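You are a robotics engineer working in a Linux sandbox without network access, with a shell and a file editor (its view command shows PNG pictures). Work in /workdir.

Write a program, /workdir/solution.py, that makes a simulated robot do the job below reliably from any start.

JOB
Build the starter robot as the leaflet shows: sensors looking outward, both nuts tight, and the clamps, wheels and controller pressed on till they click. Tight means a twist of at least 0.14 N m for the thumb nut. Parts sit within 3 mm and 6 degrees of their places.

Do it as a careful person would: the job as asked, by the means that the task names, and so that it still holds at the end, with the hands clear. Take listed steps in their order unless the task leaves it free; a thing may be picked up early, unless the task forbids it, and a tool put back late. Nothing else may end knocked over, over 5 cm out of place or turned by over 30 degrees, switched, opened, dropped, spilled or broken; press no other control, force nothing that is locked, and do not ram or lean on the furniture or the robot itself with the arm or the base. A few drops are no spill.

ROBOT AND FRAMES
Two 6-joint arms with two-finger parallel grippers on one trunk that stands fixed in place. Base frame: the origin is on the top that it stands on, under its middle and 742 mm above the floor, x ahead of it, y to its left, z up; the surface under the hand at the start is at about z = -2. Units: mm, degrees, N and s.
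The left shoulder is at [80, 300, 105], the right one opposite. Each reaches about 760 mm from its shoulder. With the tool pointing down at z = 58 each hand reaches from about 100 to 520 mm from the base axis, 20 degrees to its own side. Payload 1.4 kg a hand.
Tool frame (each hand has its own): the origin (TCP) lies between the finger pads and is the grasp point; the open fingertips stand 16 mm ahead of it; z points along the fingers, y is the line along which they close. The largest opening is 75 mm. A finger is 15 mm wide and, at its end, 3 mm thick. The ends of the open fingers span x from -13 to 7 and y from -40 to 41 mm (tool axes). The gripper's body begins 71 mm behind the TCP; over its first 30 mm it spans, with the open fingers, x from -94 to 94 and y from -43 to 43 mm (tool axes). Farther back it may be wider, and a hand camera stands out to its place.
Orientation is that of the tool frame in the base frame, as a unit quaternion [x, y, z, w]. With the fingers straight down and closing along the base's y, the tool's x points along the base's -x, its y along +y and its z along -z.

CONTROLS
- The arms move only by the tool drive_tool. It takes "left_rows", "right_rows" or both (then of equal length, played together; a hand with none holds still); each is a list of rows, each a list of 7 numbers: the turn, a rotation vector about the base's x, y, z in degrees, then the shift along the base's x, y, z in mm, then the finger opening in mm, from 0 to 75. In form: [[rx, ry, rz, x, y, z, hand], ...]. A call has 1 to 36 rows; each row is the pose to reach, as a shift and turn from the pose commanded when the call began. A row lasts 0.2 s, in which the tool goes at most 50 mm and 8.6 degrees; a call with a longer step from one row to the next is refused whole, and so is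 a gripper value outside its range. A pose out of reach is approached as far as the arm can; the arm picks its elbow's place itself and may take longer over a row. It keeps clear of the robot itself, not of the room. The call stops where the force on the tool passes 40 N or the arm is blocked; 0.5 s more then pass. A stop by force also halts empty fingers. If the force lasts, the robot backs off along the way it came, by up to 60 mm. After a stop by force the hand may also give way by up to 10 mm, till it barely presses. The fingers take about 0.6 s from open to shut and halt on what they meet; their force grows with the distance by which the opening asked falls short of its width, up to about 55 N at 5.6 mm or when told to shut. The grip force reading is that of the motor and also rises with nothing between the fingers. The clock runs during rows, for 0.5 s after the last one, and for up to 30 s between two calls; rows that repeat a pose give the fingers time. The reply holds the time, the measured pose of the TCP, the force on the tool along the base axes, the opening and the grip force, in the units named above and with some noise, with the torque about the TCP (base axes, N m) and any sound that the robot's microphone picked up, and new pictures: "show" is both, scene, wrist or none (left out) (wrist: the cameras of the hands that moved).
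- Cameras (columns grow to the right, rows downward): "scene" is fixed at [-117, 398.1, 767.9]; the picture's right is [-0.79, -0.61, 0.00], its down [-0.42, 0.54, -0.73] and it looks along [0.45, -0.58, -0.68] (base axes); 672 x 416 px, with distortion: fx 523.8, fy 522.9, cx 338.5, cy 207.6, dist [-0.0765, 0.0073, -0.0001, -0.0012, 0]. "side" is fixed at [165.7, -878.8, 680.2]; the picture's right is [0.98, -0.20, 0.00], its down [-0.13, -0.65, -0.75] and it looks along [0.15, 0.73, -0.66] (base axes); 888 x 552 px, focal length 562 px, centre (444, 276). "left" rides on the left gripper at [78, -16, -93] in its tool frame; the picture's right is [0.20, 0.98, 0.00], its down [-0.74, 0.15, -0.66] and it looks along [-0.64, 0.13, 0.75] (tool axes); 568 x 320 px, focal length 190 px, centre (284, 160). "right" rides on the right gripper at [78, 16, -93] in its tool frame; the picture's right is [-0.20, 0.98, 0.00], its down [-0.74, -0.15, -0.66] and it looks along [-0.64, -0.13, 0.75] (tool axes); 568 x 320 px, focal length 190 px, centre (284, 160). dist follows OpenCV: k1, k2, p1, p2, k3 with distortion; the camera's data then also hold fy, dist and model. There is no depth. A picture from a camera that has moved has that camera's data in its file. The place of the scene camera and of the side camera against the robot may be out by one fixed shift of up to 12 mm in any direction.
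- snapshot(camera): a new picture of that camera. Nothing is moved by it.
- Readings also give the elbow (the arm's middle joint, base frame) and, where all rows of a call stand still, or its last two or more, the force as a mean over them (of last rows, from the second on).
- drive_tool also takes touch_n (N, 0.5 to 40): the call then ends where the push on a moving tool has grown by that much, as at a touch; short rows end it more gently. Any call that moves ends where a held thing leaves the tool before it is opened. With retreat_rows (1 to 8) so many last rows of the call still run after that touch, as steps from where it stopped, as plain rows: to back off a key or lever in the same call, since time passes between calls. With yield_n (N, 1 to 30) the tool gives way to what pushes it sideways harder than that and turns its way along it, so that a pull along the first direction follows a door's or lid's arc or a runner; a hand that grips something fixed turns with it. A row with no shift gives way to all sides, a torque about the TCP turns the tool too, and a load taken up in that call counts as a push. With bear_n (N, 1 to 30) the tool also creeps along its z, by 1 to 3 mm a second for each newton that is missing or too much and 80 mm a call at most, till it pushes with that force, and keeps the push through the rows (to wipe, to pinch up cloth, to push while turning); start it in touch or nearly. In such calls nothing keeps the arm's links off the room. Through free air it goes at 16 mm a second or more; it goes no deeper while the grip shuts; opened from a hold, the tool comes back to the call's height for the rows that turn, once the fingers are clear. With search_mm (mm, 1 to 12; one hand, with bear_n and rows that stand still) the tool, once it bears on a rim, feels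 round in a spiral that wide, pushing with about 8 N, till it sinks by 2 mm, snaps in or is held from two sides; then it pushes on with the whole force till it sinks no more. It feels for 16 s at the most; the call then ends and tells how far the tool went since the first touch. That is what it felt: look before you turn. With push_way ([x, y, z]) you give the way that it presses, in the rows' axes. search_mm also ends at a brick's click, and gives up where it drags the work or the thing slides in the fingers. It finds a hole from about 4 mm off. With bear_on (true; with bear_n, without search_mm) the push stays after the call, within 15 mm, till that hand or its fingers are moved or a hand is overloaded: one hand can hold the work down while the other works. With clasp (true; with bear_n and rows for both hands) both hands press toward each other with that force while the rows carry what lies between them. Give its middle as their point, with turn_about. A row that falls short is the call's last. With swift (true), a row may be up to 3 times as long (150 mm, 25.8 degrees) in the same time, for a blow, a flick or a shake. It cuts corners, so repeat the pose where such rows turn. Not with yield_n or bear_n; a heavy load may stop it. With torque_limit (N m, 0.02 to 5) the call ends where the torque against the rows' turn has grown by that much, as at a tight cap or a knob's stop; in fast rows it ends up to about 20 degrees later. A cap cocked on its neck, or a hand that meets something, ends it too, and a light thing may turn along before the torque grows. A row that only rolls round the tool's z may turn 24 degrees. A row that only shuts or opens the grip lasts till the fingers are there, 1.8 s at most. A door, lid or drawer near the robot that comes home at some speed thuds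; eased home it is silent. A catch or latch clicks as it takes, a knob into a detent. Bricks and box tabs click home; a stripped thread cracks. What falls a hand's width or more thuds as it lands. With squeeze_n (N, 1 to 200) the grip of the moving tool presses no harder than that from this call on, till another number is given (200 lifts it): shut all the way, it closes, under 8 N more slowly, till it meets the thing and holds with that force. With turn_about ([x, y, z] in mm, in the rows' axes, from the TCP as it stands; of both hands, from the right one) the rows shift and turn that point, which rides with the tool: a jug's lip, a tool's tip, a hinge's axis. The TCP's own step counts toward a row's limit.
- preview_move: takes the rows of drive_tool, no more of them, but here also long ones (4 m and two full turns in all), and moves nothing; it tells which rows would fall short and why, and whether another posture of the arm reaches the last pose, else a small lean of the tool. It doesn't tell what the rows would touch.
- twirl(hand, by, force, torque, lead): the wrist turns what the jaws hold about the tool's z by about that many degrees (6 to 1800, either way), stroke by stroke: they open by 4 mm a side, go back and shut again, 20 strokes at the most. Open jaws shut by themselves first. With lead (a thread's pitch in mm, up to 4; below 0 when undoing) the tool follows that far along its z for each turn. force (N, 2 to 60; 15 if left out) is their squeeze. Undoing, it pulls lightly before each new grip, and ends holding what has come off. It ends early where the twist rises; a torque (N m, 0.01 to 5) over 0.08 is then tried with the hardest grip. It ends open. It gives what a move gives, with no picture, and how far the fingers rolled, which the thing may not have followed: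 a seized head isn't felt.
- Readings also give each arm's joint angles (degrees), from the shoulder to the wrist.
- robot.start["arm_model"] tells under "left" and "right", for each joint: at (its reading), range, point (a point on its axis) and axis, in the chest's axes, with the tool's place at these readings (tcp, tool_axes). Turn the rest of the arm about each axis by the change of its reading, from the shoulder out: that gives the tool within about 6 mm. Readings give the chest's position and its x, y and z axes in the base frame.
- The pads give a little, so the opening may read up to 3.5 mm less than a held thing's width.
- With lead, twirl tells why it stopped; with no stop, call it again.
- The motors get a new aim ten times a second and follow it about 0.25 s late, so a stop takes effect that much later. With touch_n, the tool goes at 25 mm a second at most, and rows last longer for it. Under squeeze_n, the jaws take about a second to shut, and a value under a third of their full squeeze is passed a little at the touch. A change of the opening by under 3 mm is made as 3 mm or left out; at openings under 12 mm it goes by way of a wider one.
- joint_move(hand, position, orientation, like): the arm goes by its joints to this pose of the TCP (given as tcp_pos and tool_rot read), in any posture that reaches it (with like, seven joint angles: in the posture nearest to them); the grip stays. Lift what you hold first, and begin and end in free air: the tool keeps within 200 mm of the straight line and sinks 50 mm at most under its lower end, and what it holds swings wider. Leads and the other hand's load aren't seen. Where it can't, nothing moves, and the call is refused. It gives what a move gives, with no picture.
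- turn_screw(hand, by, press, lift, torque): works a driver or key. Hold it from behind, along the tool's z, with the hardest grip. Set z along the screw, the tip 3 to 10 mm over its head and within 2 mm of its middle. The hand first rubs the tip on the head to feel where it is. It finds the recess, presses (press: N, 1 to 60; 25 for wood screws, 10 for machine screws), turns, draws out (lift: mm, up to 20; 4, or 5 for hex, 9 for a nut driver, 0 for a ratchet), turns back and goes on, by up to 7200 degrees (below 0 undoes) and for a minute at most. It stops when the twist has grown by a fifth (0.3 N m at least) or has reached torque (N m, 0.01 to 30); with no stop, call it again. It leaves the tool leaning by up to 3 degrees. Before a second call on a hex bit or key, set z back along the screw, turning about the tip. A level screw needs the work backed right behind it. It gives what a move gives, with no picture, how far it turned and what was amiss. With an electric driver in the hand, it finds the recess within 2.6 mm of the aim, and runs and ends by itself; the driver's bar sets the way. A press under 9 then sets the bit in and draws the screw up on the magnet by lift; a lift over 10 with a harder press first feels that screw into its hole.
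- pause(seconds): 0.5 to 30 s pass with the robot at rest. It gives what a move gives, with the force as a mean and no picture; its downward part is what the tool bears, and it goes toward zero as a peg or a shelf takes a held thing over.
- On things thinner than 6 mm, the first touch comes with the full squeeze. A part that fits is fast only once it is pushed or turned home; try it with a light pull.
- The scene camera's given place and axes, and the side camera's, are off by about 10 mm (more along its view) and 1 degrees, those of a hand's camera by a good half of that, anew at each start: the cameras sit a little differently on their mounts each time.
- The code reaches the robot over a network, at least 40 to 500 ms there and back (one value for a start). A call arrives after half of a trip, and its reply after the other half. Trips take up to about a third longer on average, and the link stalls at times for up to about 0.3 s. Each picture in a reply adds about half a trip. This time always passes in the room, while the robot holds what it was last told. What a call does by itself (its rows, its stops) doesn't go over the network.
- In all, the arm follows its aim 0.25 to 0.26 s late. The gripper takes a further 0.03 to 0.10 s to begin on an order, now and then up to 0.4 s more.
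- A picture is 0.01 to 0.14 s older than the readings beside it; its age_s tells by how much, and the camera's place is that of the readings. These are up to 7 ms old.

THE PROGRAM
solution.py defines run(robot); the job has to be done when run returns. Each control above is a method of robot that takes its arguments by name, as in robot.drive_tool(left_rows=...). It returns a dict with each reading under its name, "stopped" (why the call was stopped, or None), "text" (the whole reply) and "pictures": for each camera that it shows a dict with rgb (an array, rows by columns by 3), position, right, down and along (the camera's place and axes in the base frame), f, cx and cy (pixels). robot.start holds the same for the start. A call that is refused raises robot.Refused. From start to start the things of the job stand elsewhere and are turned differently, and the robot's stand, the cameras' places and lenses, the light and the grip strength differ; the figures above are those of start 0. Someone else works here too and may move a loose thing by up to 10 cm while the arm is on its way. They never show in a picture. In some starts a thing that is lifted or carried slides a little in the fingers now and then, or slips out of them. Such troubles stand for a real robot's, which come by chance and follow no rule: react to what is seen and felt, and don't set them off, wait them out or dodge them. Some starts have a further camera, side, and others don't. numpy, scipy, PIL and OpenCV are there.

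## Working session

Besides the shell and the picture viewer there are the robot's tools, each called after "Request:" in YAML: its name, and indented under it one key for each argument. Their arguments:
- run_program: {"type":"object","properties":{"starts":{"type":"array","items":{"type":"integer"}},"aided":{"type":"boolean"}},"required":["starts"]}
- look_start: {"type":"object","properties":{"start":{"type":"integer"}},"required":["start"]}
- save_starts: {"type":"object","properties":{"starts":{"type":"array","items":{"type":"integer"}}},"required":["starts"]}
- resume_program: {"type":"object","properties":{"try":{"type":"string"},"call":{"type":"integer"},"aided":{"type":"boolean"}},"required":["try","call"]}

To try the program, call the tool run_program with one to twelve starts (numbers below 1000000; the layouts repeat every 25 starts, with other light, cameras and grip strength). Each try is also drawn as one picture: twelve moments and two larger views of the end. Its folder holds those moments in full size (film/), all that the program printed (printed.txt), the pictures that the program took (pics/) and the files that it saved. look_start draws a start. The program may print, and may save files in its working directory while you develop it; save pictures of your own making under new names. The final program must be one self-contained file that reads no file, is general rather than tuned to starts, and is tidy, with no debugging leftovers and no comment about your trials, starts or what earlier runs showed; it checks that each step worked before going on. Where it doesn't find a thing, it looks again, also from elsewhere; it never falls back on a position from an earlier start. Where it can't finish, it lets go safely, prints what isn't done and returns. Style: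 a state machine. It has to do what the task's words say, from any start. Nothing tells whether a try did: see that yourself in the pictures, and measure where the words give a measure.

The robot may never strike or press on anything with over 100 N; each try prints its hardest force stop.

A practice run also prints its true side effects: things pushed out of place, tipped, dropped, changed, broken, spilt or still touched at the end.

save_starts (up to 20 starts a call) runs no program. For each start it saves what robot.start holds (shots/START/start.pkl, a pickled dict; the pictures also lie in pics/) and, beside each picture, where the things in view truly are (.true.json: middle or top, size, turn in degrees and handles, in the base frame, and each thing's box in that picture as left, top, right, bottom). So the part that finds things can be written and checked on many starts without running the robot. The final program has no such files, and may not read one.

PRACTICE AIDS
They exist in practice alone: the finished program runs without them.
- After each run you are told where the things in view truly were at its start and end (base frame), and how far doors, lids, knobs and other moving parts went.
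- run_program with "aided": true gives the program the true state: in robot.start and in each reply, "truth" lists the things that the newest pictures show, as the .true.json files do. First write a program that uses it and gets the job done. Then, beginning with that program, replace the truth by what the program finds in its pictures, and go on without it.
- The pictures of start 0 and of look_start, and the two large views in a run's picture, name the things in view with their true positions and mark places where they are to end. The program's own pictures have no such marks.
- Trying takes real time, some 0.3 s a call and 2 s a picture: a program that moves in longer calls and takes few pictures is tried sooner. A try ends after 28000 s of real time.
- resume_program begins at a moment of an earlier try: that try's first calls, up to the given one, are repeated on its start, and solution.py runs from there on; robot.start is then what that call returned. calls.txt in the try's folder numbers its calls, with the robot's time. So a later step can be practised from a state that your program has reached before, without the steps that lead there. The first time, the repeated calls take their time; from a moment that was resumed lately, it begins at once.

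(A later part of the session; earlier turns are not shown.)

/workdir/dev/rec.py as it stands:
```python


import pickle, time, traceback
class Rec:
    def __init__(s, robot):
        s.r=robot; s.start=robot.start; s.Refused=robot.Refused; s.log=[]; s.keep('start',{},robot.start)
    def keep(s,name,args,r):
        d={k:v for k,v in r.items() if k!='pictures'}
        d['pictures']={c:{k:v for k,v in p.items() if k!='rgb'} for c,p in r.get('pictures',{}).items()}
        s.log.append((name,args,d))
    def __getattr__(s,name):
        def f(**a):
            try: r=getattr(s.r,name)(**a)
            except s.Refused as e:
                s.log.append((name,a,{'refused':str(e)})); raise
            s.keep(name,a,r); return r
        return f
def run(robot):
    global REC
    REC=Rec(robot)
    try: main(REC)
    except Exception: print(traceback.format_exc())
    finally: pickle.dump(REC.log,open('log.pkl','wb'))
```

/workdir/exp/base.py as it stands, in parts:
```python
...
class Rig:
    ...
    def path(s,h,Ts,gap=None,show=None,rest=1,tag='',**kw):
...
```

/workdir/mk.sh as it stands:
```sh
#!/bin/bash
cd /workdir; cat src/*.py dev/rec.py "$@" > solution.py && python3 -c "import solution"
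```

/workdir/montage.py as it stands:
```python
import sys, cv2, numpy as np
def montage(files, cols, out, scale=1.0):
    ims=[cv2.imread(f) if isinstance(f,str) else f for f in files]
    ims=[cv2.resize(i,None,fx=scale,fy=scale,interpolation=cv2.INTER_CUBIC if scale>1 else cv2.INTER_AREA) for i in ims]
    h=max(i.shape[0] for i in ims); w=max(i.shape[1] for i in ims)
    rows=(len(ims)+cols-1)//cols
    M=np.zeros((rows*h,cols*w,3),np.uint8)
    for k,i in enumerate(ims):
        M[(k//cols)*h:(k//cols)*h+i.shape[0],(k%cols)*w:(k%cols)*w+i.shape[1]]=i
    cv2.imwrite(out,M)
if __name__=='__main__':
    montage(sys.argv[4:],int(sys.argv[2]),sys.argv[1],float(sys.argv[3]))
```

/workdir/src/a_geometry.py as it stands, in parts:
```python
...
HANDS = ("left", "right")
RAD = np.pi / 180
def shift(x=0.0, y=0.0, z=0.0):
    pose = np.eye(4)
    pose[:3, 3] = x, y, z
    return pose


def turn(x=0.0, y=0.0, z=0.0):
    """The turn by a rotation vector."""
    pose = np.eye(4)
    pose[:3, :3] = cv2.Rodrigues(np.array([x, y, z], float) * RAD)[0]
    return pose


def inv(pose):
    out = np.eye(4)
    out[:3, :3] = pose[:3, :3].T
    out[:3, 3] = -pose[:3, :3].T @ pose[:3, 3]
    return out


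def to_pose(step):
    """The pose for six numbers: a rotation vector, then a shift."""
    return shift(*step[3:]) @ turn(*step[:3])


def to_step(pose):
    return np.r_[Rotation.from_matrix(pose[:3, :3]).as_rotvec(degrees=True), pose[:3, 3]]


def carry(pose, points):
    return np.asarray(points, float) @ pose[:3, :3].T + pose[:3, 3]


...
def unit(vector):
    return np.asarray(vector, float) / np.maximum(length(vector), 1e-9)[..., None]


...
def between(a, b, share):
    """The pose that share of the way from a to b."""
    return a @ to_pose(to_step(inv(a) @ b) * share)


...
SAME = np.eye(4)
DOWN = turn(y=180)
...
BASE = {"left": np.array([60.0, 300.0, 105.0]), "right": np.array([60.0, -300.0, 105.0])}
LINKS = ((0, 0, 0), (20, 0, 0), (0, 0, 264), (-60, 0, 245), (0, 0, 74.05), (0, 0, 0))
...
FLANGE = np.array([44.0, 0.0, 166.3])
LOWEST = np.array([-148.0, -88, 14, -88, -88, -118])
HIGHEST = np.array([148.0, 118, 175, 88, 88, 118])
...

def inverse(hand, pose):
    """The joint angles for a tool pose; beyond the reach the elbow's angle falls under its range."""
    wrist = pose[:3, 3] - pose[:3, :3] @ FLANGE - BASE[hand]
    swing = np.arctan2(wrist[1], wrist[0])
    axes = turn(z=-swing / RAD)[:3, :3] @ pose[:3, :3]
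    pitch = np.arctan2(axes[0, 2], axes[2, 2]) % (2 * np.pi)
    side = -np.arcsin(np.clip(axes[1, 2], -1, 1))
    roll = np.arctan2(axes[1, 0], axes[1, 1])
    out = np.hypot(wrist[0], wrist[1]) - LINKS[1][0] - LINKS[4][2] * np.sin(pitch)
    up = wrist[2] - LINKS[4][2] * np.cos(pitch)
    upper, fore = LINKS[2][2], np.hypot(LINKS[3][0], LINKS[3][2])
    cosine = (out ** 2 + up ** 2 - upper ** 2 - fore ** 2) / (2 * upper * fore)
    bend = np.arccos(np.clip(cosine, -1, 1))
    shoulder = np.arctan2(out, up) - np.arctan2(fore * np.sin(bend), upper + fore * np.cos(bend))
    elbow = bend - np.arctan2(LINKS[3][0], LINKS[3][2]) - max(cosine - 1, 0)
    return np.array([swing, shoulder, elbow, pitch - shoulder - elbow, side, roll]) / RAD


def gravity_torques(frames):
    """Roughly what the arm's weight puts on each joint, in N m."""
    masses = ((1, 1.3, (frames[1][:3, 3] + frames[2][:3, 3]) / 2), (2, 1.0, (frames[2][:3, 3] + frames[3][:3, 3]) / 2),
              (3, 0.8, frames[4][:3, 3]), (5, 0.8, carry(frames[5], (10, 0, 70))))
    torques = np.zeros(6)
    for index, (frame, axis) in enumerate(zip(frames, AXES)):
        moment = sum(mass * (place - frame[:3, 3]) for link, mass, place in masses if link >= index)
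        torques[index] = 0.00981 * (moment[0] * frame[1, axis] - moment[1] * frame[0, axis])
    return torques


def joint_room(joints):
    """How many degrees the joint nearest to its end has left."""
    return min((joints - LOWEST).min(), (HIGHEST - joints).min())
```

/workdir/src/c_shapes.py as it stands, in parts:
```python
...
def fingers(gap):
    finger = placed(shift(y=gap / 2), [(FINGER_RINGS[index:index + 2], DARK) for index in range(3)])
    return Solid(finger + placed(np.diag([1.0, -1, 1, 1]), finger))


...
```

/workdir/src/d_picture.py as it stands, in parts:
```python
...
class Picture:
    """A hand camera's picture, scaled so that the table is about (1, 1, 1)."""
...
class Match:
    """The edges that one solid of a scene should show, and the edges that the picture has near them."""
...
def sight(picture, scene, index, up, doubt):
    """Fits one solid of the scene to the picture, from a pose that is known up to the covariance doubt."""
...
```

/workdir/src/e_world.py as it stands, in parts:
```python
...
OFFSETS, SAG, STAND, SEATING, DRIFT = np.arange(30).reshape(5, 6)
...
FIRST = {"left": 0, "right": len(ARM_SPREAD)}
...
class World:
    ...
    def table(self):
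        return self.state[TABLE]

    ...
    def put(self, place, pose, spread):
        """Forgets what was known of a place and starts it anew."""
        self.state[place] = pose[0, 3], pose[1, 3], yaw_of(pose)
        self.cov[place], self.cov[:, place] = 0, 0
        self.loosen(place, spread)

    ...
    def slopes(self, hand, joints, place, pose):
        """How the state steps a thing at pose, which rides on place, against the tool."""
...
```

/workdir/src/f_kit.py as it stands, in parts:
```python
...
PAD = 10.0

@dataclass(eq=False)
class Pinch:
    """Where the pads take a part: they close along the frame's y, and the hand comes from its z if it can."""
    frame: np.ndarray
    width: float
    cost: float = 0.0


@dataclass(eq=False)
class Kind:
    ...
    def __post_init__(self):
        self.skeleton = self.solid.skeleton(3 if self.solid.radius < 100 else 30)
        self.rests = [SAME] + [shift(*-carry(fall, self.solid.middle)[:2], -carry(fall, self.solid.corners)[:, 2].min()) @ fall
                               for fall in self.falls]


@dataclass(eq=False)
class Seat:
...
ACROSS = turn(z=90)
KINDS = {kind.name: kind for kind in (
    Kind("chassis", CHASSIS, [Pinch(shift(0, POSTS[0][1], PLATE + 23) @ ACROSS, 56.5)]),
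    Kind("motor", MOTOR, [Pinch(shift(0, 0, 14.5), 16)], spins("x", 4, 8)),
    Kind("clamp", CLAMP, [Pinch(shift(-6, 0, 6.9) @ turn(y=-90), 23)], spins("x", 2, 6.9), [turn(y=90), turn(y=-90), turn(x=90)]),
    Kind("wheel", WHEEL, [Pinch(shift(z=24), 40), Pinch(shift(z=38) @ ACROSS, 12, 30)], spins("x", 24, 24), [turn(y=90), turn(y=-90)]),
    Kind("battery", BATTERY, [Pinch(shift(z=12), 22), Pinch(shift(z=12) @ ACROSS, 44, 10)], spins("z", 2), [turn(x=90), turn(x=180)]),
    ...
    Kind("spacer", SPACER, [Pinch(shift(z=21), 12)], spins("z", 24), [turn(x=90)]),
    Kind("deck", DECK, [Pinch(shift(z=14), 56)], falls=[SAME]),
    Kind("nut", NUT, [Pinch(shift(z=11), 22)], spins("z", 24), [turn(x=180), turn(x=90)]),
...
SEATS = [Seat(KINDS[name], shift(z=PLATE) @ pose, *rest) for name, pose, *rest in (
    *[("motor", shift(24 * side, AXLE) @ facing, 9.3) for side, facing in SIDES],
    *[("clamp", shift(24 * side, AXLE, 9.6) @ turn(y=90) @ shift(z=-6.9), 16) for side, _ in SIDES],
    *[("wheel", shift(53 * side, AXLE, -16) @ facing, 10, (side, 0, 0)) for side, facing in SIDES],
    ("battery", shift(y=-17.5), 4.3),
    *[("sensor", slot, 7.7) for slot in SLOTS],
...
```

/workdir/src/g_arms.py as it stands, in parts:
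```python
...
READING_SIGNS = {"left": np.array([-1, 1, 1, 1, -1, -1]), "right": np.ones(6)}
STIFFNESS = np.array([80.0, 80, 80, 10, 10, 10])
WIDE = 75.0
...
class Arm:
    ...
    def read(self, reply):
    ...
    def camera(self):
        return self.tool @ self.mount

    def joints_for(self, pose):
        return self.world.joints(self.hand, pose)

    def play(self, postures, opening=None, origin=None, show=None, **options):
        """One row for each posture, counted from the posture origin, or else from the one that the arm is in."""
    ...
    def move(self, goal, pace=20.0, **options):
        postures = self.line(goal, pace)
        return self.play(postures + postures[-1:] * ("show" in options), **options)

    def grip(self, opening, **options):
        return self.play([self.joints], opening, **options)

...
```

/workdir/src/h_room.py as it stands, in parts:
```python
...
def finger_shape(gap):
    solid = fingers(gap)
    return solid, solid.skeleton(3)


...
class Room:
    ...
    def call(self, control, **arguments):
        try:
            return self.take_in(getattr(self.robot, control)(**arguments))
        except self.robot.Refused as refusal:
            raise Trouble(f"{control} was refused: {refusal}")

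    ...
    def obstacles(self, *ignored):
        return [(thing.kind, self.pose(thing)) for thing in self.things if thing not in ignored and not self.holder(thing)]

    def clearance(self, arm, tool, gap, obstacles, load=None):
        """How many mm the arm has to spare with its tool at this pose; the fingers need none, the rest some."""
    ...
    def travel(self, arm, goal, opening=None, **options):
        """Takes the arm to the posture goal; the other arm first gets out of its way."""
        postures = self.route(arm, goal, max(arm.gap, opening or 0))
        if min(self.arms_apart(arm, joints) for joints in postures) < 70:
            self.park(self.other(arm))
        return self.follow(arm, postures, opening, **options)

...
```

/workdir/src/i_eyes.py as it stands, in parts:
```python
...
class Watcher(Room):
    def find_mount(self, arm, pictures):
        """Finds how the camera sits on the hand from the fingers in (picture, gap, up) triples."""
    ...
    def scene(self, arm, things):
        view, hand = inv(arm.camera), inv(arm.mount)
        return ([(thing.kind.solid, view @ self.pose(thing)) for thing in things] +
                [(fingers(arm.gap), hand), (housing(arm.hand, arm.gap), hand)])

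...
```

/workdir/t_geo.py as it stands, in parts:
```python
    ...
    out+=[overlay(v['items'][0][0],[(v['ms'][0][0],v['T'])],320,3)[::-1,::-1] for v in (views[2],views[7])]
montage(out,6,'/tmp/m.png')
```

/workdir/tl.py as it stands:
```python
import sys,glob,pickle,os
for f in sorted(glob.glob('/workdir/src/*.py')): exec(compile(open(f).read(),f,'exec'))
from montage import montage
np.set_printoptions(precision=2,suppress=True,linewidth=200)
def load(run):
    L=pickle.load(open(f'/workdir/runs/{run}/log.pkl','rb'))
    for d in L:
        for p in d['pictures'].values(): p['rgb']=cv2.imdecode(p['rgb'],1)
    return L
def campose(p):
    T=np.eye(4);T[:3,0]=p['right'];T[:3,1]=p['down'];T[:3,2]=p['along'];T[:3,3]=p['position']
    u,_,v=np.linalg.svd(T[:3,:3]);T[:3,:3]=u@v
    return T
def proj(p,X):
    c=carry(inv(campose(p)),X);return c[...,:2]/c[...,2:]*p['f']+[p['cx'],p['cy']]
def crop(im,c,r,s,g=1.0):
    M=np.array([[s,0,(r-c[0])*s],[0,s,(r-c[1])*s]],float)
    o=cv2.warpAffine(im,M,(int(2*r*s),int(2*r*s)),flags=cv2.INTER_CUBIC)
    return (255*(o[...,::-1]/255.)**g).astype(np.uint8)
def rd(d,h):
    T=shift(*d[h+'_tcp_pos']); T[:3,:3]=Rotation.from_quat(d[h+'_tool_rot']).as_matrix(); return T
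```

```bash
cd /workdir && python3 - <<'E'
import re
s=open('src/a_geometry.py').read()
a=s.index('def inverse(hand, pose):'); b=s.index('def gravity_torques')
s=s[:a]+'''def inverse(hand, pose):
    """The joint angles for one or many tool poses; beyond the reach the elbow's angle falls under its range."""
    x, y, z = np.moveaxis(pose[..., :3, 3] - pose[..., :3, :3] @ FLANGE - BASE[hand], -1, 0)
    swing = np.arctan2(y, x)
    cos, sin = np.cos(swing)[..., None], np.sin(swing)[..., None]
    ahead, aside = cos * pose[..., 0, :3] + sin * pose[..., 1, :3], cos * pose[..., 1, :3] - sin * pose[..., 0, :3]
    pitch = np.arctan2(ahead[..., 2], pose[..., 2, 2]) % (2 * np.pi)
    side = -np.arcsin(np.clip(aside[..., 2], -1, 1))
    roll = np.arctan2(aside[..., 0], aside[..., 1])
    out = np.hypot(x, y) - LINKS[1][0] - LINKS[4][2] * np.sin(pitch)
    up = z - LINKS[4][2] * np.cos(pitch)
    upper, fore = LINKS[2][2], np.hypot(LINKS[3][0], LINKS[3][2])
    cosine = (out ** 2 + up ** 2 - upper ** 2 - fore ** 2) / (2 * upper * fore)
    bend = np.arccos(np.clip(cosine, -1, 1))
    shoulder = np.arctan2(out, up) - np.arctan2(fore * np.sin(bend), upper + fore * np.cos(bend))
    elbow = bend - np.arctan2(LINKS[3][0], LINKS[3][2]) - np.maximum(cosine - 1, 0)
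    return np.stack([swing, shoulder, elbow, pitch - shoulder - elbow, side, roll], -1) / RAD


'''+s[b:]
s=s.replace("return min((joints - LOWEST).min(), (HIGHEST - joints).min())","return np.minimum(joints - LOWEST, HIGHEST - joints).min(-1)")
open('src/a_geometry.py','w').write(s)
s=open('src/g_arms.py').read()
s=s.replace("STIFFNESS = np.array([80.0, 80, 80, 10, 10, 10])","STIFFNESS = np.array([100.0, 100, 100, 10, 10, 10])")
open('src/g_arms.py','w').write(s)
s=open('src/f_kit.py').read()
s=s.replace('''                               for fall in self.falls]
''','''                               for fall in self.falls]
        self.grasps = [Grasp(pinch, pinch.frame @ turn(z=flip) @ turn(y=tilt) @ DOWN @ shift(z=-PAD))
                       for pinch in self.pinches for flip in (0, 180) for tilt in np.arange(-180, 180, 11.25)]
''').replace('''@dataclass(eq=False)
class Kind:''','''@dataclass(eq=False)
class Grasp:
    """A pinch and the tool's pose for it, in the part's frame."""
    pinch: Pinch
    tool: np.ndarray


@dataclass(eq=False)
class Kind:''')
s=s.replace('''[Pinch(shift(z=14), 56)], falls=[SAME])''','''[Pinch(shift(z=14), 56), Pinch(shift(z=21.5) @ ACROSS, 21, 3)], falls=[SAME])''')
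open('src/f_kit.py','w').write(s)
E
cat > src/j_plans.py <<'E'
# ------------------------------------------------------------------ choosing arms, grasps and places

PICK_ROOM = 14.0
LOOSE = 4.0
HOVER = 50.0


@dataclass(eq=False)
class Stance:
    """How an arm holds a part that lies at some pose: the grasp, and which of the part's twins it is taken on."""
    arm: Arm
    grasp: Grasp
    twin: np.ndarray
    cost: float


class Stances:
    """The ways in which the arms can hold a kind of part at one pose; their room is checked when they are asked for."""

    def __init__(self, room, kind, pose, obstacles, extra_gap, needed, away=None, toward=None):
        self.room, self.kind, self.pose, self.obstacles = room, kind, pose, obstacles
        self.extra_gap, self.needed, self.checked = extra_gap, needed, {}
        self.tools = (pose @ np.array(kind.twins))[None] @ np.array([grasp.tool for grasp in kind.grasps])[:, None]
        self.hovers = self.tools @ shift(z=-HOVER) if away is None else shift(*away) @ self.tools
        lean = np.arccos(np.clip(-self.tools[..., 2, 2], -1, 1)) / RAD
        cost = (lean / 15) ** 2 + np.array([grasp.pinch.cost for grasp in kind.grasps])[:, None]
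        if toward is not None:
            cost = cost + 1 - self.tools[..., :2, 0] @ unit(toward[:2] - pose[:2, 3])
        self.costs = []
        for arm in room.arms:
            off = room.world.state[FIRST[arm.hand] + OFFSETS]
            spare = np.minimum(*(joint_room(inverse(arm.hand, tools) - off) for tools in (self.tools, self.hovers)))
            self.costs.append(np.where((spare > 5) & (lean < 58), cost + np.maximum(20 - spare, 0) ** 2 / 40, np.inf))
        self.bounds = np.min(self.costs, axis=2)

    def best(self, side, index):
        """The cheapest stance with room for this arm and grasp, or None."""
        if (side, index) not in self.checked:
            arm, grasp, costs = self.room.arms[side], self.kind.grasps[index], self.costs[side][index]
            gap, best = min(grasp.pinch.width + self.extra_gap, WIDE), None
            for twin in np.argsort(costs):
                if costs[twin] >= (best.cost if best else np.inf):
                    break
                tool, hover = self.room.over_table(self.tools[index, twin], gap), self.hovers[index, twin]
                spare = min(self.room.clearance(arm, pose, gap, self.obstacles) for pose in (tool, between(tool, hover, 0.3), hover))
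                cost = costs[twin] + 4 * max(1.5 - spare, 0)
                if spare > self.needed and tool[2, 3] - self.tools[index, twin, 2, 3] < 4 and cost < (best.cost if best else np.inf):
                    best = Stance(arm, grasp, self.kind.twins[twin], cost)
            self.checked[side, index] = best
            self.bounds[side, index] = best.cost if best else np.inf
        return self.checked[side, index]


def common_grasp(here, there):
    """The cheapest pair of stances with one arm and grasp at two poses, or None."""
    while np.isfinite((here.bounds + there.bounds).min()):
        key = np.unravel_index((here.bounds + there.bounds).argmin(), here.bounds.shape)
        if key in here.checked and key in there.checked:
            return here.best(*key), there.best(*key)
        if here.best(*key):
            there.best(*key)
    return None


class Planner(Watcher):
    chassis = None

    def over_table(self, tool, gap):
        """The tool's pose, raised as far as its fingertips need to clear the table."""
        lowest = carry(tool, finger_shape(round(gap))[0].corners)[:, 2].min()
        return shift(z=max(self.world.table + 1.6 - lowest, 0)) @ tool

    def to_pick(self, thing):
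        return Stances(self, thing.kind, self.pose(thing), self.obstacles(thing), PICK_ROOM, 1.0)

    def to_seat(self, thing, seat):
        chassis = self.pose(self.chassis)
        away = chassis[:3, :3] @ seat.way * seat.entry + (0, 0, 30)
        return Stances(self, seat.kind, chassis @ seat.pose, self.obstacles(thing), LOOSE, 0.0, away, chassis[:3, 3])


E
cat > src/k_skills.py <<'E'
# ------------------------------------------------------------------ taking, setting down and fitting parts


class Lost(Trouble):
    """A thing is not where it was thought to be."""


class Worker(Planner):
    def watch(self, arm, reply, thing):
        """Takes in a picture that has to show the thing."""
        supports = self.look(arm, reply, thing)
        if supports[thing] < SEEN:
            raise Lost(thing)
        return supports

    def pick(self, thing, stance, squeeze=30):
        arm, pinch = stance.arm, stance.grasp.pinch
        gap = min(pinch.width + PICK_ROOM, WIDE)

        def tool(back):
            return self.over_table(self.pose(thing) @ stance.twin @ stance.grasp.tool, gap) @ shift(z=-back)

        self.watch(arm, self.travel(arm, arm.joints_for(tool(HOVER)), gap, show="wrist"), thing)
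        self.watch(arm, arm.move(tool(22), show="wrist"), thing)
        self.look(arm, arm.move(tool(6), 8, show="wrist"), thing)
        arm.move(tool(0), 4)
        self.look(arm, arm.grip(pinch.width + 5, show="wrist"), thing)
        pads = shift(z=-PAD) @ inv(arm.tool) @ self.pose(thing) @ stance.twin @ stance.grasp.tool @ shift(z=PAD)
        arm.grip(0, squeeze_n=squeeze)
        if not -4 < arm.gap - pinch.width < 2:
            arm.grip(gap)
            arm.move(tool(HOVER))
            raise Lost(thing)
        pads = to_pose(to_step(pads) * (0, 1, 0, 1, 0, 1))
        arm.held, arm.pinch = thing, pinch
        arm.first_hold = thing.offset = shift(z=PAD) @ pads @ shift(z=-PAD) @ inv(stance.grasp.tool)
        arm.move(shift(z=12) @ arm.tool, 5)
        self.look(arm, arm.move(arm.tool @ shift(z=-30), show="wrist"))

    def release(self, arm):
        arm.grip(arm.pinch.width + LOOSE)
        arm.held = None

    def seat_tool(self, thing, seat, stance, height):
        """The tool's pose with the held part that far short of its seat."""
        return self.pose(self.chassis) @ shift(*np.multiply(seat.way, height)) @ seat.pose @ stance.twin @ inv(thing.offset)

    def seat_error(self, thing, seat, stance):
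        """The turn and shift of the held part from its seat, in the chassis' axes."""
        pose, goal = inv(self.pose(self.chassis)) @ self.pose(thing), seat.pose @ stance.twin
        middle = thing.kind.solid.middle
        return np.r_[to_step(pose @ inv(goal))[:3], carry(pose, middle) - carry(goal, middle)]


E
cat > dev/aid.py <<'E'
np.set_printoptions(precision=1,suppress=True,linewidth=200)
TRUE={'robot chassis':('chassis',0),'motor clamp':('clamp',180),'wall sensor':('sensor',0),'drive wheel':('wheel',197),'spacer':('spacer',0),'thumb nut':('nut',0),'yellow battery':('battery',0),'deck board':('deck',0),'square motor':('motor',0)}
def note(**k): REC.log[-1][2].setdefault('notes',{}).update(k)
def N(): return len(REC.log)-1
_look=Watcher.look
def look(self,arm,reply,*wanted):
    s=_look(self,arm,reply,*wanted)
    note(**{'look':(arm.hand,arm.gap,arm.mount,[(t.kind.name,inv(arm.camera)@self.pose(t),s.get(t)) for t in self.things])})
    return s
Watcher.look=look
def from_truth(w,robot):
    for t in robot.start['truth']:
        if t['name'] in TRUE:
            n,y=TRUE[t['name']]; k=KINDS[n]
            th=w.add(k,SAME,shift(*t['centre'][:2])@turn(z=t['yaw']+y)@shift(*-k.solid.middle[:2]),(1,1,12 if n=='wheel' else 2))
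            if n=='chassis': w.chassis=th
    for arm in w.arms:
        w.find_mount(arm,[(Picture(robot.start['pictures'][arm.hand]),arm.gap,arm.camera[2,:3])])
def extra(reply):
    return ' | '.join(l for l in reply['text'].split('\n') if not re.match(r'clock|left_|right_|chest|\w+ joints allow|truth|pictures',l))[:260]
E
cat > exp/s1.py <<'E'
def flipcheck(w,arm,reply,th):
    pic=Picture(reply['pictures'][arm.hand]); res=[]
    for f in (0,180):
        m=th.kind.solid.middle; P=w.pose(th)@shift(*m)@turn(z=f)@shift(*-m)
        J=w.world.slopes(arm.hand,arm.joints,th.place,P)
        res.append((sight(pic,[(th.kind.solid,inv(arm.camera)@P)]+w.scene(arm,[]),0,arm.camera[2,:3],2*J@w.world.cov@J.T).support,f,P))
    w.world.put(th.place,max(res)[2],(1,1,2))
def insert(w,th,seat,st):
    arm=st.arm; T=lambda h:w.seat_tool(th,seat,st,h); E=lambda:w.seat_error(th,seat,st)
    s=w.look(arm,w.travel(arm,arm.joints_for(T(seat.entry+30)),show='wrist'),w.chassis)
    for k in range(5):
        for h in (10,5,2):
            s=w.look(arm,arm.move(T(seat.entry+h),6,show='wrist'),w.chassis)
        print(N(),' above',E(),round(s[w.chassis],2),round(s[th],2))
        arm.move(T(seat.entry-2.5),2); e=E(); print(N(),' try',e,arm.force)
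        if e[5]>seat.entry-1.5:
            P=arm.tool
            r=arm.play([arm.joints_for(shift(a*np.cos(i*.9),a*np.sin(i*.9))@P) for i,a in enumerate(np.r_[np.linspace(.5,4,28),3,2,1,0])],show='wrist')
            e=E(); print(N(),' wiggled',e,arm.force)
        if e[5]<seat.entry-1.5: break
    for k in range(4):
        h=E()[5]
        r=arm.move(T(max(h-8,-1)),2,show='wrist'); print(N(),' down',E(),arm.force,extra(r))
        if E()[5]<.7 or h-E()[5]<1: break
    w.release(arm); th.place,th.offset,th.seat=w.chassis.place,seat.pose,seat
    w.look(arm,arm.move(shift(z=40)@arm.tool,8,show='wrist'),w.chassis)
def main(robot):
    w=Worker(robot); from_truth(w,robot)
    arm=w.arms[0]; C=w.pose(w.chassis)
    for dx,r in ((60,0),(20,50),(20,-60)):
        s=w.look(arm,w.travel(arm,arm.joints_for(shift(C[0,3]+dx,C[1,3],110)@turn(z=r-30)@DOWN),show='wrist'),w.chassis); print(N(),[(t.kind.name,round(v,2)) for t,v in s.items()])
    done=[]
    for name in ('motor','motor','battery','sensor','sensor','spacer','spacer','spacer'):
        t0=time.time(); opts=[]
        for th in w.things:
            if th.kind.name==name and not th.seat:
                if name=='motor':
                    P=w.pose(th); flipcheck(w,arm,w.travel(arm,arm.joints_for(shift(P[0,3],P[1,3],90)@turn(z=-30)@DOWN),show='wrist'),th)
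                here=w.to_pick(th); here.bounds[1]=np.inf
                for seat in SEATS:
                    if seat.kind is th.kind and seat not in done:
                        c=common_grasp(here,w.to_seat(th,seat))
                        if c: opts.append((c[0].cost+c[1].cost,th,seat,c))
        if not opts: print('no plan',name); continue
        cost,th,seat,(a,b)=min(opts,key=lambda o:o[0]); done.append(seat)
        print(N(),name,w.pose(th)[:2,3],'seat',SEATS.index(seat),'cost',round(cost,1),round(time.time()-t0,1))
        try: w.pick(th,a)
        except Lost: print('lost'); continue
        print(N(),' picked',a.arm.gap,to_step(th.offset@a.grasp.tool))
        insert(w,th,seat,b)
E
./mk.sh dev/aid.py exp/s1.py && echo ok
```

```text
ok
```

Request:
run_program:
  starts: [8]
  aided: true

```text
start 8: the program ran to its end; ended at 272 s after 133 calls; force stops 0; side effects: none; picture: runs/015_start8/film.png
truly, at the start (base frame, mm): robot chassis middle [294.0, 136.0, 20.0], turned -70.0 degrees; square motor middle [323.0, 251.0, 3.0], turned 122.0 degrees; square motor middle [327.0, 24.0, 3.0], turned 90.0 degrees; spacer middle [433.0, 205.0, 7.0], turned 178.0 degrees; spacer middle [292.0, 44.0, 7.0], turned -46.0 degrees; spacer middle [112.0, 150.0, 7.0], turned 34.0 degrees; spacer middle [231.0, -297.0, 7.0], turned -31.0 degrees; deck board middle [403.0, 392.0, 12.0], turned -81.0 degrees; yellow battery middle [243.0, 293.0, 3.0], turned 134.0 degrees; wall sensor middle [140.0, -64.0, 9.0], turned -148.0 degrees; wall sensor middle [185.0, 40.0, 9.0], turned -169.0 degrees; wall sensor middle [354.0, -236.0, 9.0], turned 10.0 degrees; motor clamp middle [374.0, 497.0, 2.0], turned -141.0 degrees; drive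 wheel middle [313.0, 367.0, 19.0], turned -89.0 degrees; thumb nut middle [356.0, -43.0, 3.0], turned 20.0 degrees; motor clamp middle [387.0, 238.0, 2.0], turned -178.0 degrees
truly, at the end (base frame, mm): robot chassis middle [290.0, 136.0, 20.0], turned -69.0 degrees; square motor middle [304.0, 176.0, 17.0], turned 145.0 degrees; square motor middle [327.0, 117.0, 18.0], turned -69.0 degrees; spacer middle [305.0, 114.0, 19.0], turned 21.0 degrees; spacer middle [287.0, 163.0, 19.0], turned -25.0 degrees; spacer middle [323.0, 185.0, 19.0], turned -148.0 degrees; spacer middle [231.0, -297.0, 7.0], turned -31.0 degrees; deck board middle [403.0, 392.0, 12.0], turned -81.0 degrees; yellow battery middle [273.0, 130.0, 15.0], turned 110.0 degrees; wall sensor middle [140.0, -64.0, 9.0], turned -148.0 degrees; wall sensor middle [261.0, 89.0, 26.0], turned -24.0 degrees; wall sensor middle [354.0, -236.0, 9.0], turned 10.0 degrees; motor clamp middle [374.0, 497.0, 2.0], turned -141.0 degrees; drive wheel middle [313.0, 367.0, 19.0], turned -89.0 degrees; thumb nut middle [356.0, -43.0, 3.0], turned 20.0 degrees; motor clamp middle [387.0, 238.0, 2.0], turned -178.0 degrees
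0.2 -0.6  0.4  6. ] [ 0.1  0.  -0.3]
20  down [ 0.5 -0.4 -0.   0.9  0.3  3.6] [ 0.  -0.2 -0.4] 
21  down [ 0.1 -0.5  0.   1.5  1.   1.7] [-1.6 -0.1  1. ] 
22  down [ 0.3 -0.6  0.   1.9  0.2  1.4] [-1.   1.   3.5] 
25 motor [327.6 245.1] seat 1 cost 1.7 1.6
33  picked 15.2 [-0.5 -1.3  0.5  0.4 -0.1 -0.6]
37  above [-0.2 -0.3 -0.4  0.3 -0.8 11.3] 0.56 0.44
38  try [-0.4 -0.  -0.3  0.5 -0.3  7.6] [0.  0.7 0.6]
39  down [ 0.2 -0.2  0.   1.  -0.6  1.9] [0.9 0.1 2.3] 
40  down [ 0.3 -0.2  0.3  0.2  0.6  1. ] [ 0.5 -0.1  3.1] 
42 battery [241.  295.8] seat 6 cost 1.0 0.0
50  picked 21.2 [-0.5 -1.2  0.2  0.7 -0.  -0.7]
54  above [-0.   0.1  0.3 -0.2  0.7  6.9] 0.55 0.76
55  try [ 0.1 -0.1  0.1  0.4 -0.   2.2] [ 2.4 -0.2 -0.6]
56  down [ 0.1 -0.1  0.1  0.2  0.2  1.3] [-0.4 -1.1  4.5] 
58 sensor [185.1  36.3] seat 8 cost 2.0 0.1
66  picked 17.2 [-0.2 -1.7  0.3 -0.8  0.3 -2.3]
70  above [-1.8 -1.8  0.2  0.  -0.3  8.9] 0.5 0.46
71  try [ 0.  -0.3 -0.2 -0.2 -0.6  5.2] [ 1.2 -0.7  0.4]
72  down [ 0.2  0.2 -0.2 -0.4 -0.9  3.1] [-0.4  0.8  2.3] 
73  down [-0.1 -0.2  0.1 -0.  -0.6  2.4] [-0.8  1.5  5. ] 
no plan sensor
75 spacer [293.   43.3] seat 11 cost 0.2 0.2
83  picked 11.3 [-0.  -0.5 -0.  -1.   0.1 -3.1]
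87  above [ 0.2 -0.2  0.   0.   0.9 32.1] 0.56 0.59
88  try [ 0.1 -0.   0.   0.3 -0.4 27.3] [-0.1  0.6  1. ]
89  down [ 0.1 -0.1  0.1  0.3 -0.6 18.6] [ 0.1 -0.1  0. ] 
90  down [-0.4  0.2 -0.1 -0.9 -0.2  9.5] [-0.6  0.3 -0.1] 
91  down [-0.1 -0.1 -0.2  0.  -0.6  1.8] [-1.6  0.6 -0.4] 
92  down [ 0.   0.   0.2 -0.4 -0.3 -0.9] [1.2 0.1 0.7] 
94 spacer [110.6 150.7] seat 13 cost 0.3 0.1
102  picked 10.9 [-0.   0.2  0.   0.   0.1 -1.1]
106  above [-0.3  0.2 -0.2 -0.2  0.2 37.6] 0.63 0.54
107  try [-0.1 -0.1 -0.4  0.2  0.1 35.9] [1.  1.4 1.8]
108  wiggled [-0.1 -0.1 -0.1 -0.4 -0.8 32.6] [ 0.4 -0.5 -0.4]
109  down [ 0.2 -0.3 -0.1  0.2  0.3 26.8] [-0.4  0.5  0.2] 
110  down [ 0.3 -0.4 -0.2  0.7 -0.  25.6] [1.  1.  4.8] 
111  down [ 0.3 -0.5 -0.   0.9 -0.  25.1] [ 0.7  0.6 10.3] 
113 spacer [432.2 206.9] seat 10 cost 0.5 0.1
121  picked 11.3 [-0.  -0.3 -0.  -0.1  0.1 -1.2]
125  above [ 0.1  0.   0.2 -1.2 -1.3 29.8] 0.54 0.6
126  try [ 0.1  0.   0.2 -0.9 -1.1 29.6] [-0.8  0.8  2.3]
127  wiggled [-0.   0.3 -0.1  0.2 -0.2 25.8] [-1.3  1.8 -0.2]
128  down [ 0.2 -0.  -0.   0.6  0.4 20.9] [-0.7  0.   0.6] 
129  down [ 0.2 -0.   0.   0.5  0.5 13.3] [ 0.7 -0.2  0.1] 
130  down [ 0.2 -0.2 -0.  -0.1  0.2  5. ] [ 0.9 -0.5  0.4] 
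131  down [-0.2 -0.1 -0.  -0.1  0.2 -0.8] [0.2 0.  1.6]
```

```bash
cd /workdir && head -12 runs/015_start8/printed.txt; cat >> tl.py <<'E'

def newlog(run):
    d=glob.glob(f'/workdir/runs/{run}*')[0] if not os.path.isdir(f'/workdir/runs/{run}') else f'/workdir/runs/{run}'
    return d,pickle.load(open(d+'/log.pkl','rb'))
def getpic(d,L,n,h):
    p=dict(L[n][2]['pictures'][h]); p['rgb']=cv2.imread(f'{d}/pics/{n:03d}_{h}.png')[...,::-1].copy(); return p
def draw(p,scene,box,s,which=None,g=.8):
    pic=Picture(p); x0,y0,x1,y1=box
    im=(np.clip(pic.rgb*.72,0,1)**g*255).astype(np.uint8)[y0:y1,x0:x1,::-1]
    im=cv2.resize(im,None,fx=s,fy=s,interpolation=cv2.INTER_CUBIC)
    for i in (range(len(scene)) if which is None else which):
        if carry(scene[i][1],scene[i][0].middle)[2]<20: continue
        try: m=Match(pic,scene,i,np.array([0,0,-1.]),2,2.5)
        except Exception: continue
        for q in (m.pixels+.5-(x0,y0))*s-.5: cv2.circle(im,tuple(np.rint(q).astype(int).tolist()),0 if s<3 else 1,[(0,255,0),(255,0,255),(0,0,255),(255,255,0)][i%4],-1)
    return im
E
cat > v.py <<'E'
# v.py RUN [-s scale] [-c cols] [-b x0,y0,x1,y1] [-n (no overlay)] call...
from tl import *
import argparse
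ap=argparse.ArgumentParser(); ap.add_argument('run'); ap.add_argument('calls',nargs='+'); ap.add_argument('-s',type=float,default=2.5); ap.add_argument('-c',type=int,default=2); ap.add_argument('-b',default='174,20,394,220'); ap.add_argument('-n',action='store_true')
a=ap.parse_args(); d,L=newlog(a.run); ims=[]; bx=(0,0,568,320) if a.b=='f' else tuple(map(int,a.b.split(',')))
for c in a.calls:
    n=int(c.rstrip('n')); lk=L[n][2].get('notes',{}).get('look')
    for h in L[n][2]['pictures']:
        if h not in HANDS: continue
        sc=[]
        if lk and lk[0]==h and not a.n and not c.endswith('n'): sc=[(KINDS[k].solid,P) for k,P,_ in lk[3] if k in KINDS]+[(fingers(lk[1]),inv(lk[2]))]
        im=draw(getpic(d,L,n,h),sc,bx,a.s); cv2.putText(im,f'{n} '+(' '.join(f'{k[:4]}{v:.2f}' for k,_,v in lk[3] if v is not None) if lk else ''),(3,14),0,.45,(0,0,255),1); ims.append(im)
montage(ims,a.c,'/tmp/m.png')
E
python3 v.py 015 24 41 41n 74 112n 133 -c 3
```

```text
1 [('chassis', np.float64(0.6)), ('motor', np.float64(0.62)), ('motor', np.float64(0.13)), ('clamp', np.float64(0.7))]
2 [('chassis', np.float64(0.59)), ('motor', np.float64(0.15)), ('battery', np.float64(0.73)), ('motor', np.float64(0.68))]
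3 [('chassis', np.float64(0.63)), ('motor', np.float64(0.2)), ('spacer', np.float64(0.7)), ('spacer', np.float64(0.67))]
5 motor [327.   31.4] seat 0 cost 1.5 3.5
13  picked 15.2 [-0.1  1.6  0.8 -2.1  0.1 -1.3]
17  above [-0.2 -0.  -0.1  0.3 -0.1 12.4] 0.52 0.48
18  try [ 0.1 -0.2 -0.1 -0.3 -0.5  9.3] [-0.3  0.7  3.3]
19  wiggled [ 0.3 -0.1 -0.2 -0.6  0.4  6. ] [ 0.1  0.  -0.3]
20  down [ 0.5 -0.4 -0.   0.9  0.3  3.6] [ 0.  -0.2 -0.4] 
21  down [ 0.1 -0.5  0.   1.5  1.   1.7] [-1.6 -0.1  1. ] 
22  down [ 0.3 -0.6  0.   1.9  0.2  1.4] [-1.   1.   3.5] 
25 motor [327.6 245.1] seat 1 cost 1.7 1.6[ WARN:0@0.411] global loadsave.cpp:275 findDecoder imread_('/workdir/runs/015_start8/pics/133_left.png'): can't open/read file: check file path/integrity
Traceback (most recent call last):
  File "/workdir/v.py", line 12, in <module>
    im=draw(getpic(d,L,n,h),sc,bx,a.s); cv2.putText(im,f'{n} '+(' '.join(f'{k[:4]}{v:.2f}' for k,_,v in lk[3] if v is not None) if lk else ''),(3,14),0,.45,(0,0,255),1); ims.append(im)
            ~~~~~~^^^^^^^^^
  File "/workdir/tl.py", line 27, in getpic
    p=dict(L[n][2]['pictures'][h]); p['rgb']=cv2.imread(f'{d}/pics/{n:03d}_{h}.png')[...,::-1].copy(); return p
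                                             ~~~~~~~~~~~~~~~~~~~~~~~~~~~~~~~~~~~~~~~^^^^^^^^^^
TypeError: 'NoneType' object is not subscriptable
```

View /tmp/m.png

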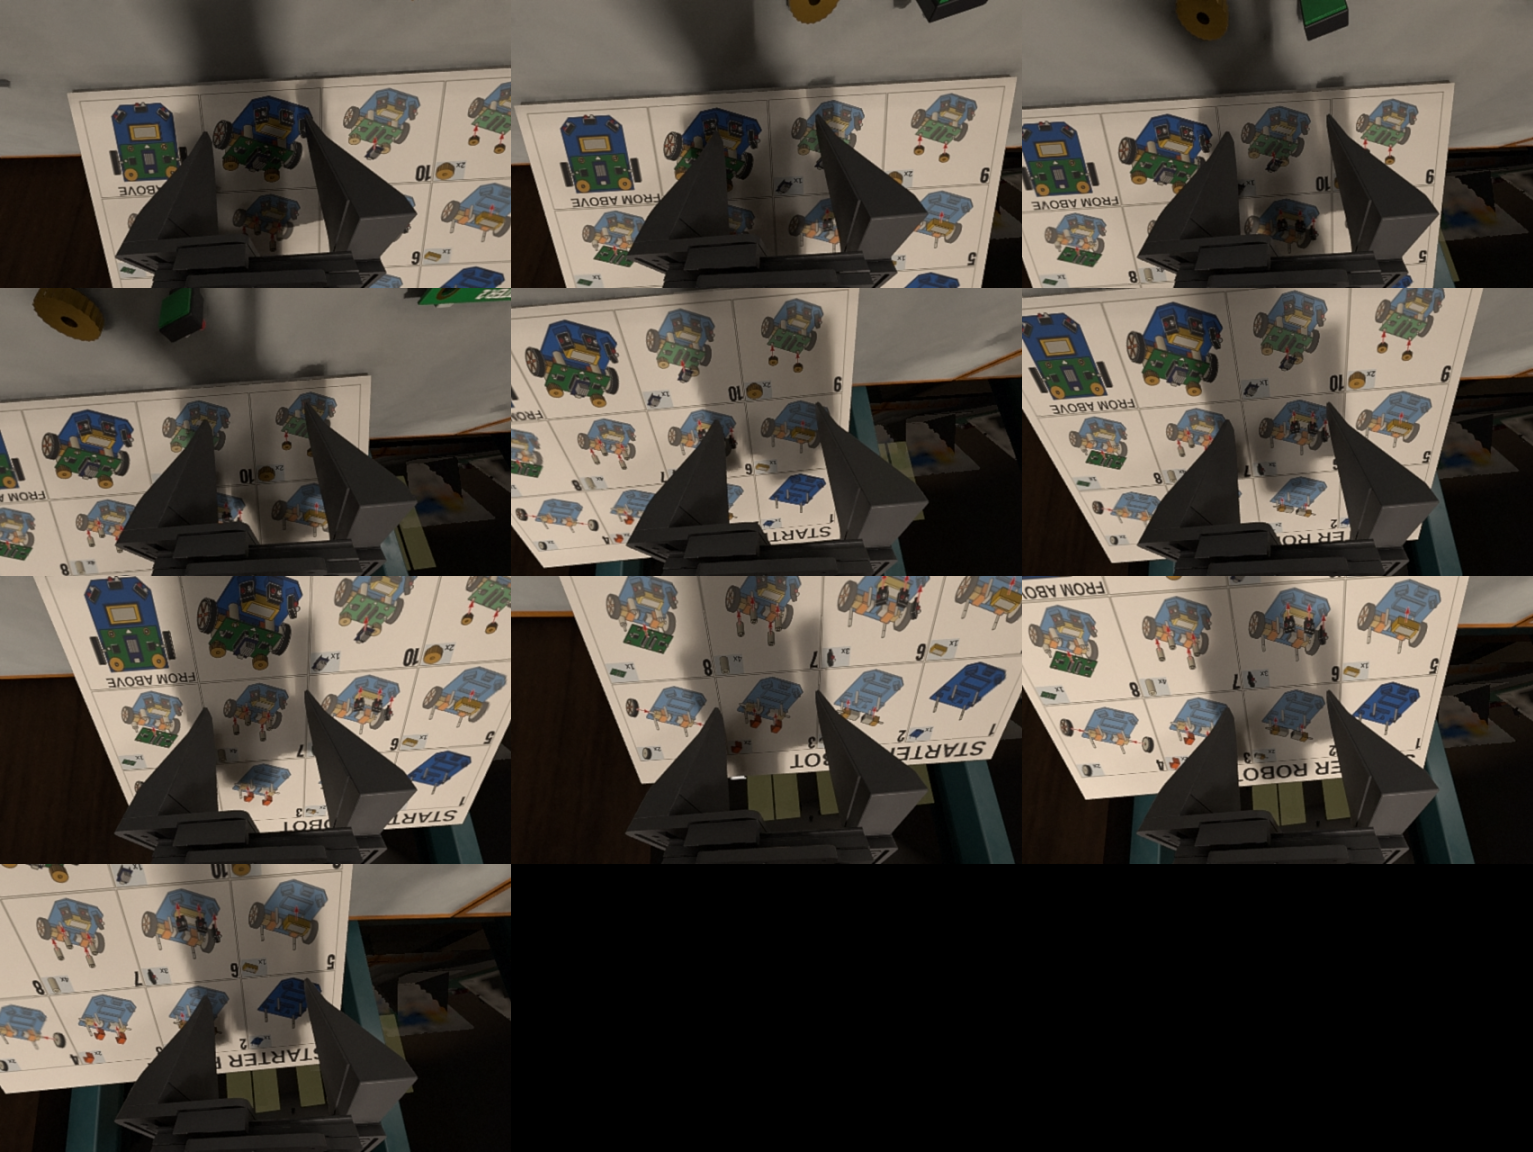

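```bash
cd /workdir && rm -f /tmp/m.png; ls runs/015_start8/pics | grep png | tr '\n' ' '; cat runs/015_start8/calls.txt | sed -n '1,12p;128,140p' | cut -c1-150
```

```text
000_left.png 000_right.png 000_scene.png 000_side.png 001_left.png 002_left.png 003_left.png 005_left.png 006_left.png 008_left.png 009_left.png 010_left.png 013_left.png 017_left.png 018_left.png 019_left.png 021_left.png 022_left.png 024_left.png 026_left.png 027_left.png 028_left.png 031_left.png 032_left.png 034_left.png 035_left.png 036_left.png 039_left.png 043_left.png 044_left.png 045_left.png 047_left.png 048_left.png 050_left.png 052_left.png 054_left.png 056_left.png 057_left.png 058_left.png 061_left.png 065_left.png 066_left.png 067_left.png 069_left.png 070_left.png 072_left.png 075_left.png 076_left.png 077_left.png 079_left.png 081_left.png 085_left.png 086_left.png 088_left.png 089_left.png 090_left.png 093_left.png 094_left.png 096_left.png 097_left.png 099_left.png 100_left.png 102_left.png 106_left.png 107_left.png 108_left.png 109_left.png 110_left.png 113_left.png 114_left.png 115_left.png 116_left.png 119_left.png 120_left.png 122_left.png 123_left.png 125_left.png 128_left.png 130_left.png 131_left.png 132_left.png 134_left.png 136_left.png 137_left.png 139_left.png 140_left.png 142_left.png 143_left.png 144_left.png 146_left.png 148_left.png 151_left.png 152_left.png 154_left.png 155_left.png 156_left.png 158_left.png 160_left.png 161_left.png 162_left.png 163_left.png 165_left.png 1 1.9 s drive_tool
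2 4.5 s drive_tool
3 8.8 s drive_tool
4 11.7 s drive_tool
5 14.2 s drive_tool
6 17.3 s drive_tool
7 18.9 s drive_tool
8 20.8 s drive_tool
9 22.2 s drive_tool
10 23.2 s drive_tool
11 24.6 s drive_tool
12 26.0 s drive_tool
128 261.6 s drive_tool
129 263.8 s drive_tool
130 265.9 s drive_tool
131 267.7 s drive_tool
132 269.4 s drive_tool
133 271.6 s drive_tool
```

```bash
cd /workdir && python3 - <<'E'
s=open('tl.py').read()
s=s.replace("""    p=dict(L[n][2]['pictures'][h]); p['rgb']=cv2.imread(f'{d}/pics/{n:03d}_{h}.png')[...,::-1].copy(); return p""",
"""    fs=sorted(glob.glob(f'{d}/pics/*_{h}.png'),key=lambda f:int(os.path.basename(f).split('_')[0])); ns=[i for i,e in enumerate(L) if h in e[2].get('pictures',{})]
    p=dict(L[n][2]['pictures'][h]); p['rgb']=cv2.imread(fs[ns.index(n)-len(ns)])[...,::-1].copy(); return p""")
open('tl.py','w').write(s)
E
python3 v.py 015 24 41 41n 74 112n 133 -c 3 -s 2.2 && echo done
```

```text
done
```

View /tmp/m.png

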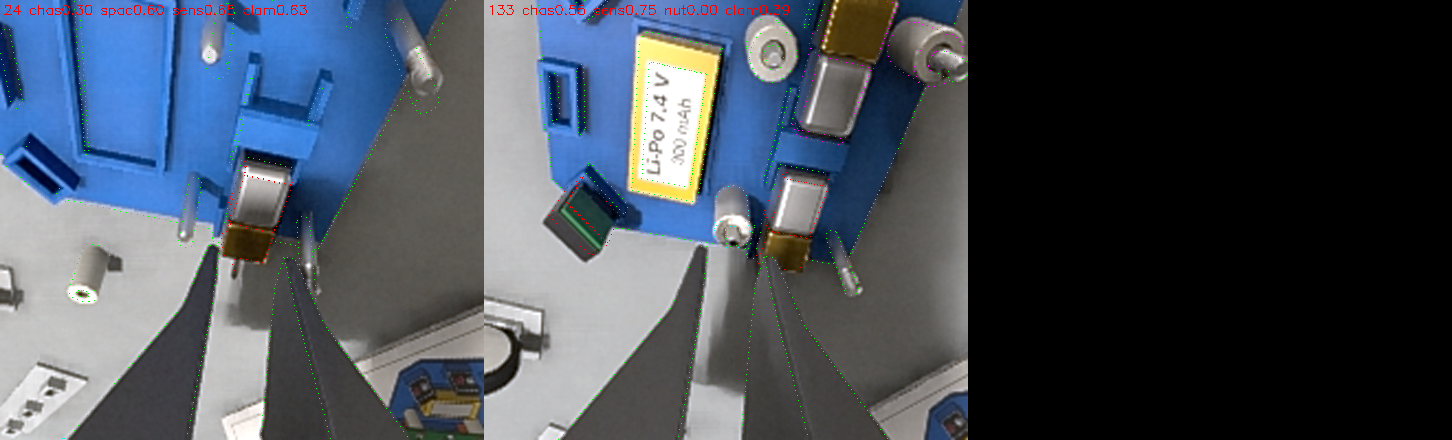

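```bash
cd /workdir && cat t_geo.py; python3 v.py 015 1n 2n 3n 14n -c 2 -s 3.2 -b 170,0,420,190 && echo done
```

```text
from shp import *
from scipy.optimize import least_squares
NAMES={'square motor':motor,'motor clamp':clamp,'wall sensor':sensor,'drive wheel':wheel,'spacer':spacer,'thumb nut':nut,'yellow battery':battery,'deck board':deck,'controller':controller}
OFF={('8','left'):[.9,-.4,.45,.24,-.44,-5.6],('12','left'):[.1,1,-1.5,2,-1.1,2.1]}
def fit(pic,S,T,up,rs=3,ds=5):
    m=Match(pic,[(S,T)],0,up,24)
    if m.count<10: return 0,T
    g=np.mgrid[-22:23:1.5,-22:23:1.5].reshape(2,-1).T
    b=g[m.votes(g@m.across.T,1.5).argmax()]
    T=T0=shift(*(b*T[2,3]/pic.f))@T; P=np.diag([1/rs**2]*3+[1/ds**2]*3)
    for reach,blurs in ((6,(2,2,1.5,1.5)),(3,(1,1,.8,.6))):
        m=Match(pic,[(S,T)],0,up,reach)
        for bl in blurs:
            H,g=m.pull(T,bl); T=T@to_pose(np.linalg.solve(H+P,g+P@to_step(inv(T)@T0)))
    return m.support(T),T
Ls={r:load(r) for r in ('008_start8','012_start8','008_start12','009_start0')}
out=[]
for name in sys.argv[1:]:
    S=Shape(NAMES[name],{'square motor':('a','w'),'motor clamp':('w','a'),'wall sensor':('w','h'),'drive wheel':('R','z'),'spacer':('r',),'thumb nut':('r',),'yellow battery':('l',),'deck board':('l','z'),'controller':()}[name],2); views=[]
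    for run,L in Ls.items():
        M=mounts(run,L); I=[]
        for d in L:
            if d['tag']==name:
                for h,p in d['pictures'].items():
                    C=forward(h,rq(d,h)+OFF.get((run.split('start')[1],h),0))@M[h]
                    t=dict(centre=[388,-165,0],yaw=0) if name=='controller' else min([t for t in L[0]['truth'] if t['name']==name],key=lambda t:length(np.array(t['centre'])-d[h+'_tcp_pos']))
                    I.append((Picture(p,white(p['rgb'])),C,t))
        if not I: continue
        z=L[0]['truth'][0]['foot_top_z'][0] if 'truth' in L[0] else -2
        W=lambda t,y: shift(*t['centre'][:2],z)@turn(z=t['yaw']+y)@shift(*-S.solid.middle[:2])
        y=max(range(0,360,10 if name=='controller' else 90),key=lambda y:sum(fit(pic,S.solid,inv(C)@W(t,y),C[2,:3])[0] for pic,C,t in I[::2]))
        F=[fit(pic,S.solid,inv(C)@W(t,y),C[2,:3]) for pic,C,t in I]
        print(run,y,np.array([f[0] for f in F]))
        for (s,T),(pic,C,t) in zip(F,I):
            if s>.15: views.append(dict(T=T,up=C[2,:3],items=[(pic,[(S,np.eye(4))])],prior=(T,np.array([1/3**2]*3+[1/6**2]*3))))
    ba(views,[S],[(6,2),(6,1.5),(5,1.2),(4,1),(4,1),(3,.7),(3,.7),(3,.6),(3,.6),(3,.5),(3,.5)]); S.show()
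    print(np.array([v['sup'][0] for v in views]))
    out+=[overlay(v['items'][0][0],[(v['ms'][0][0],v['T'])],320,3)[::-1,::-1] for v in (views[2],views[7])]
montage(out,6,'/tmp/m.png')
done
```

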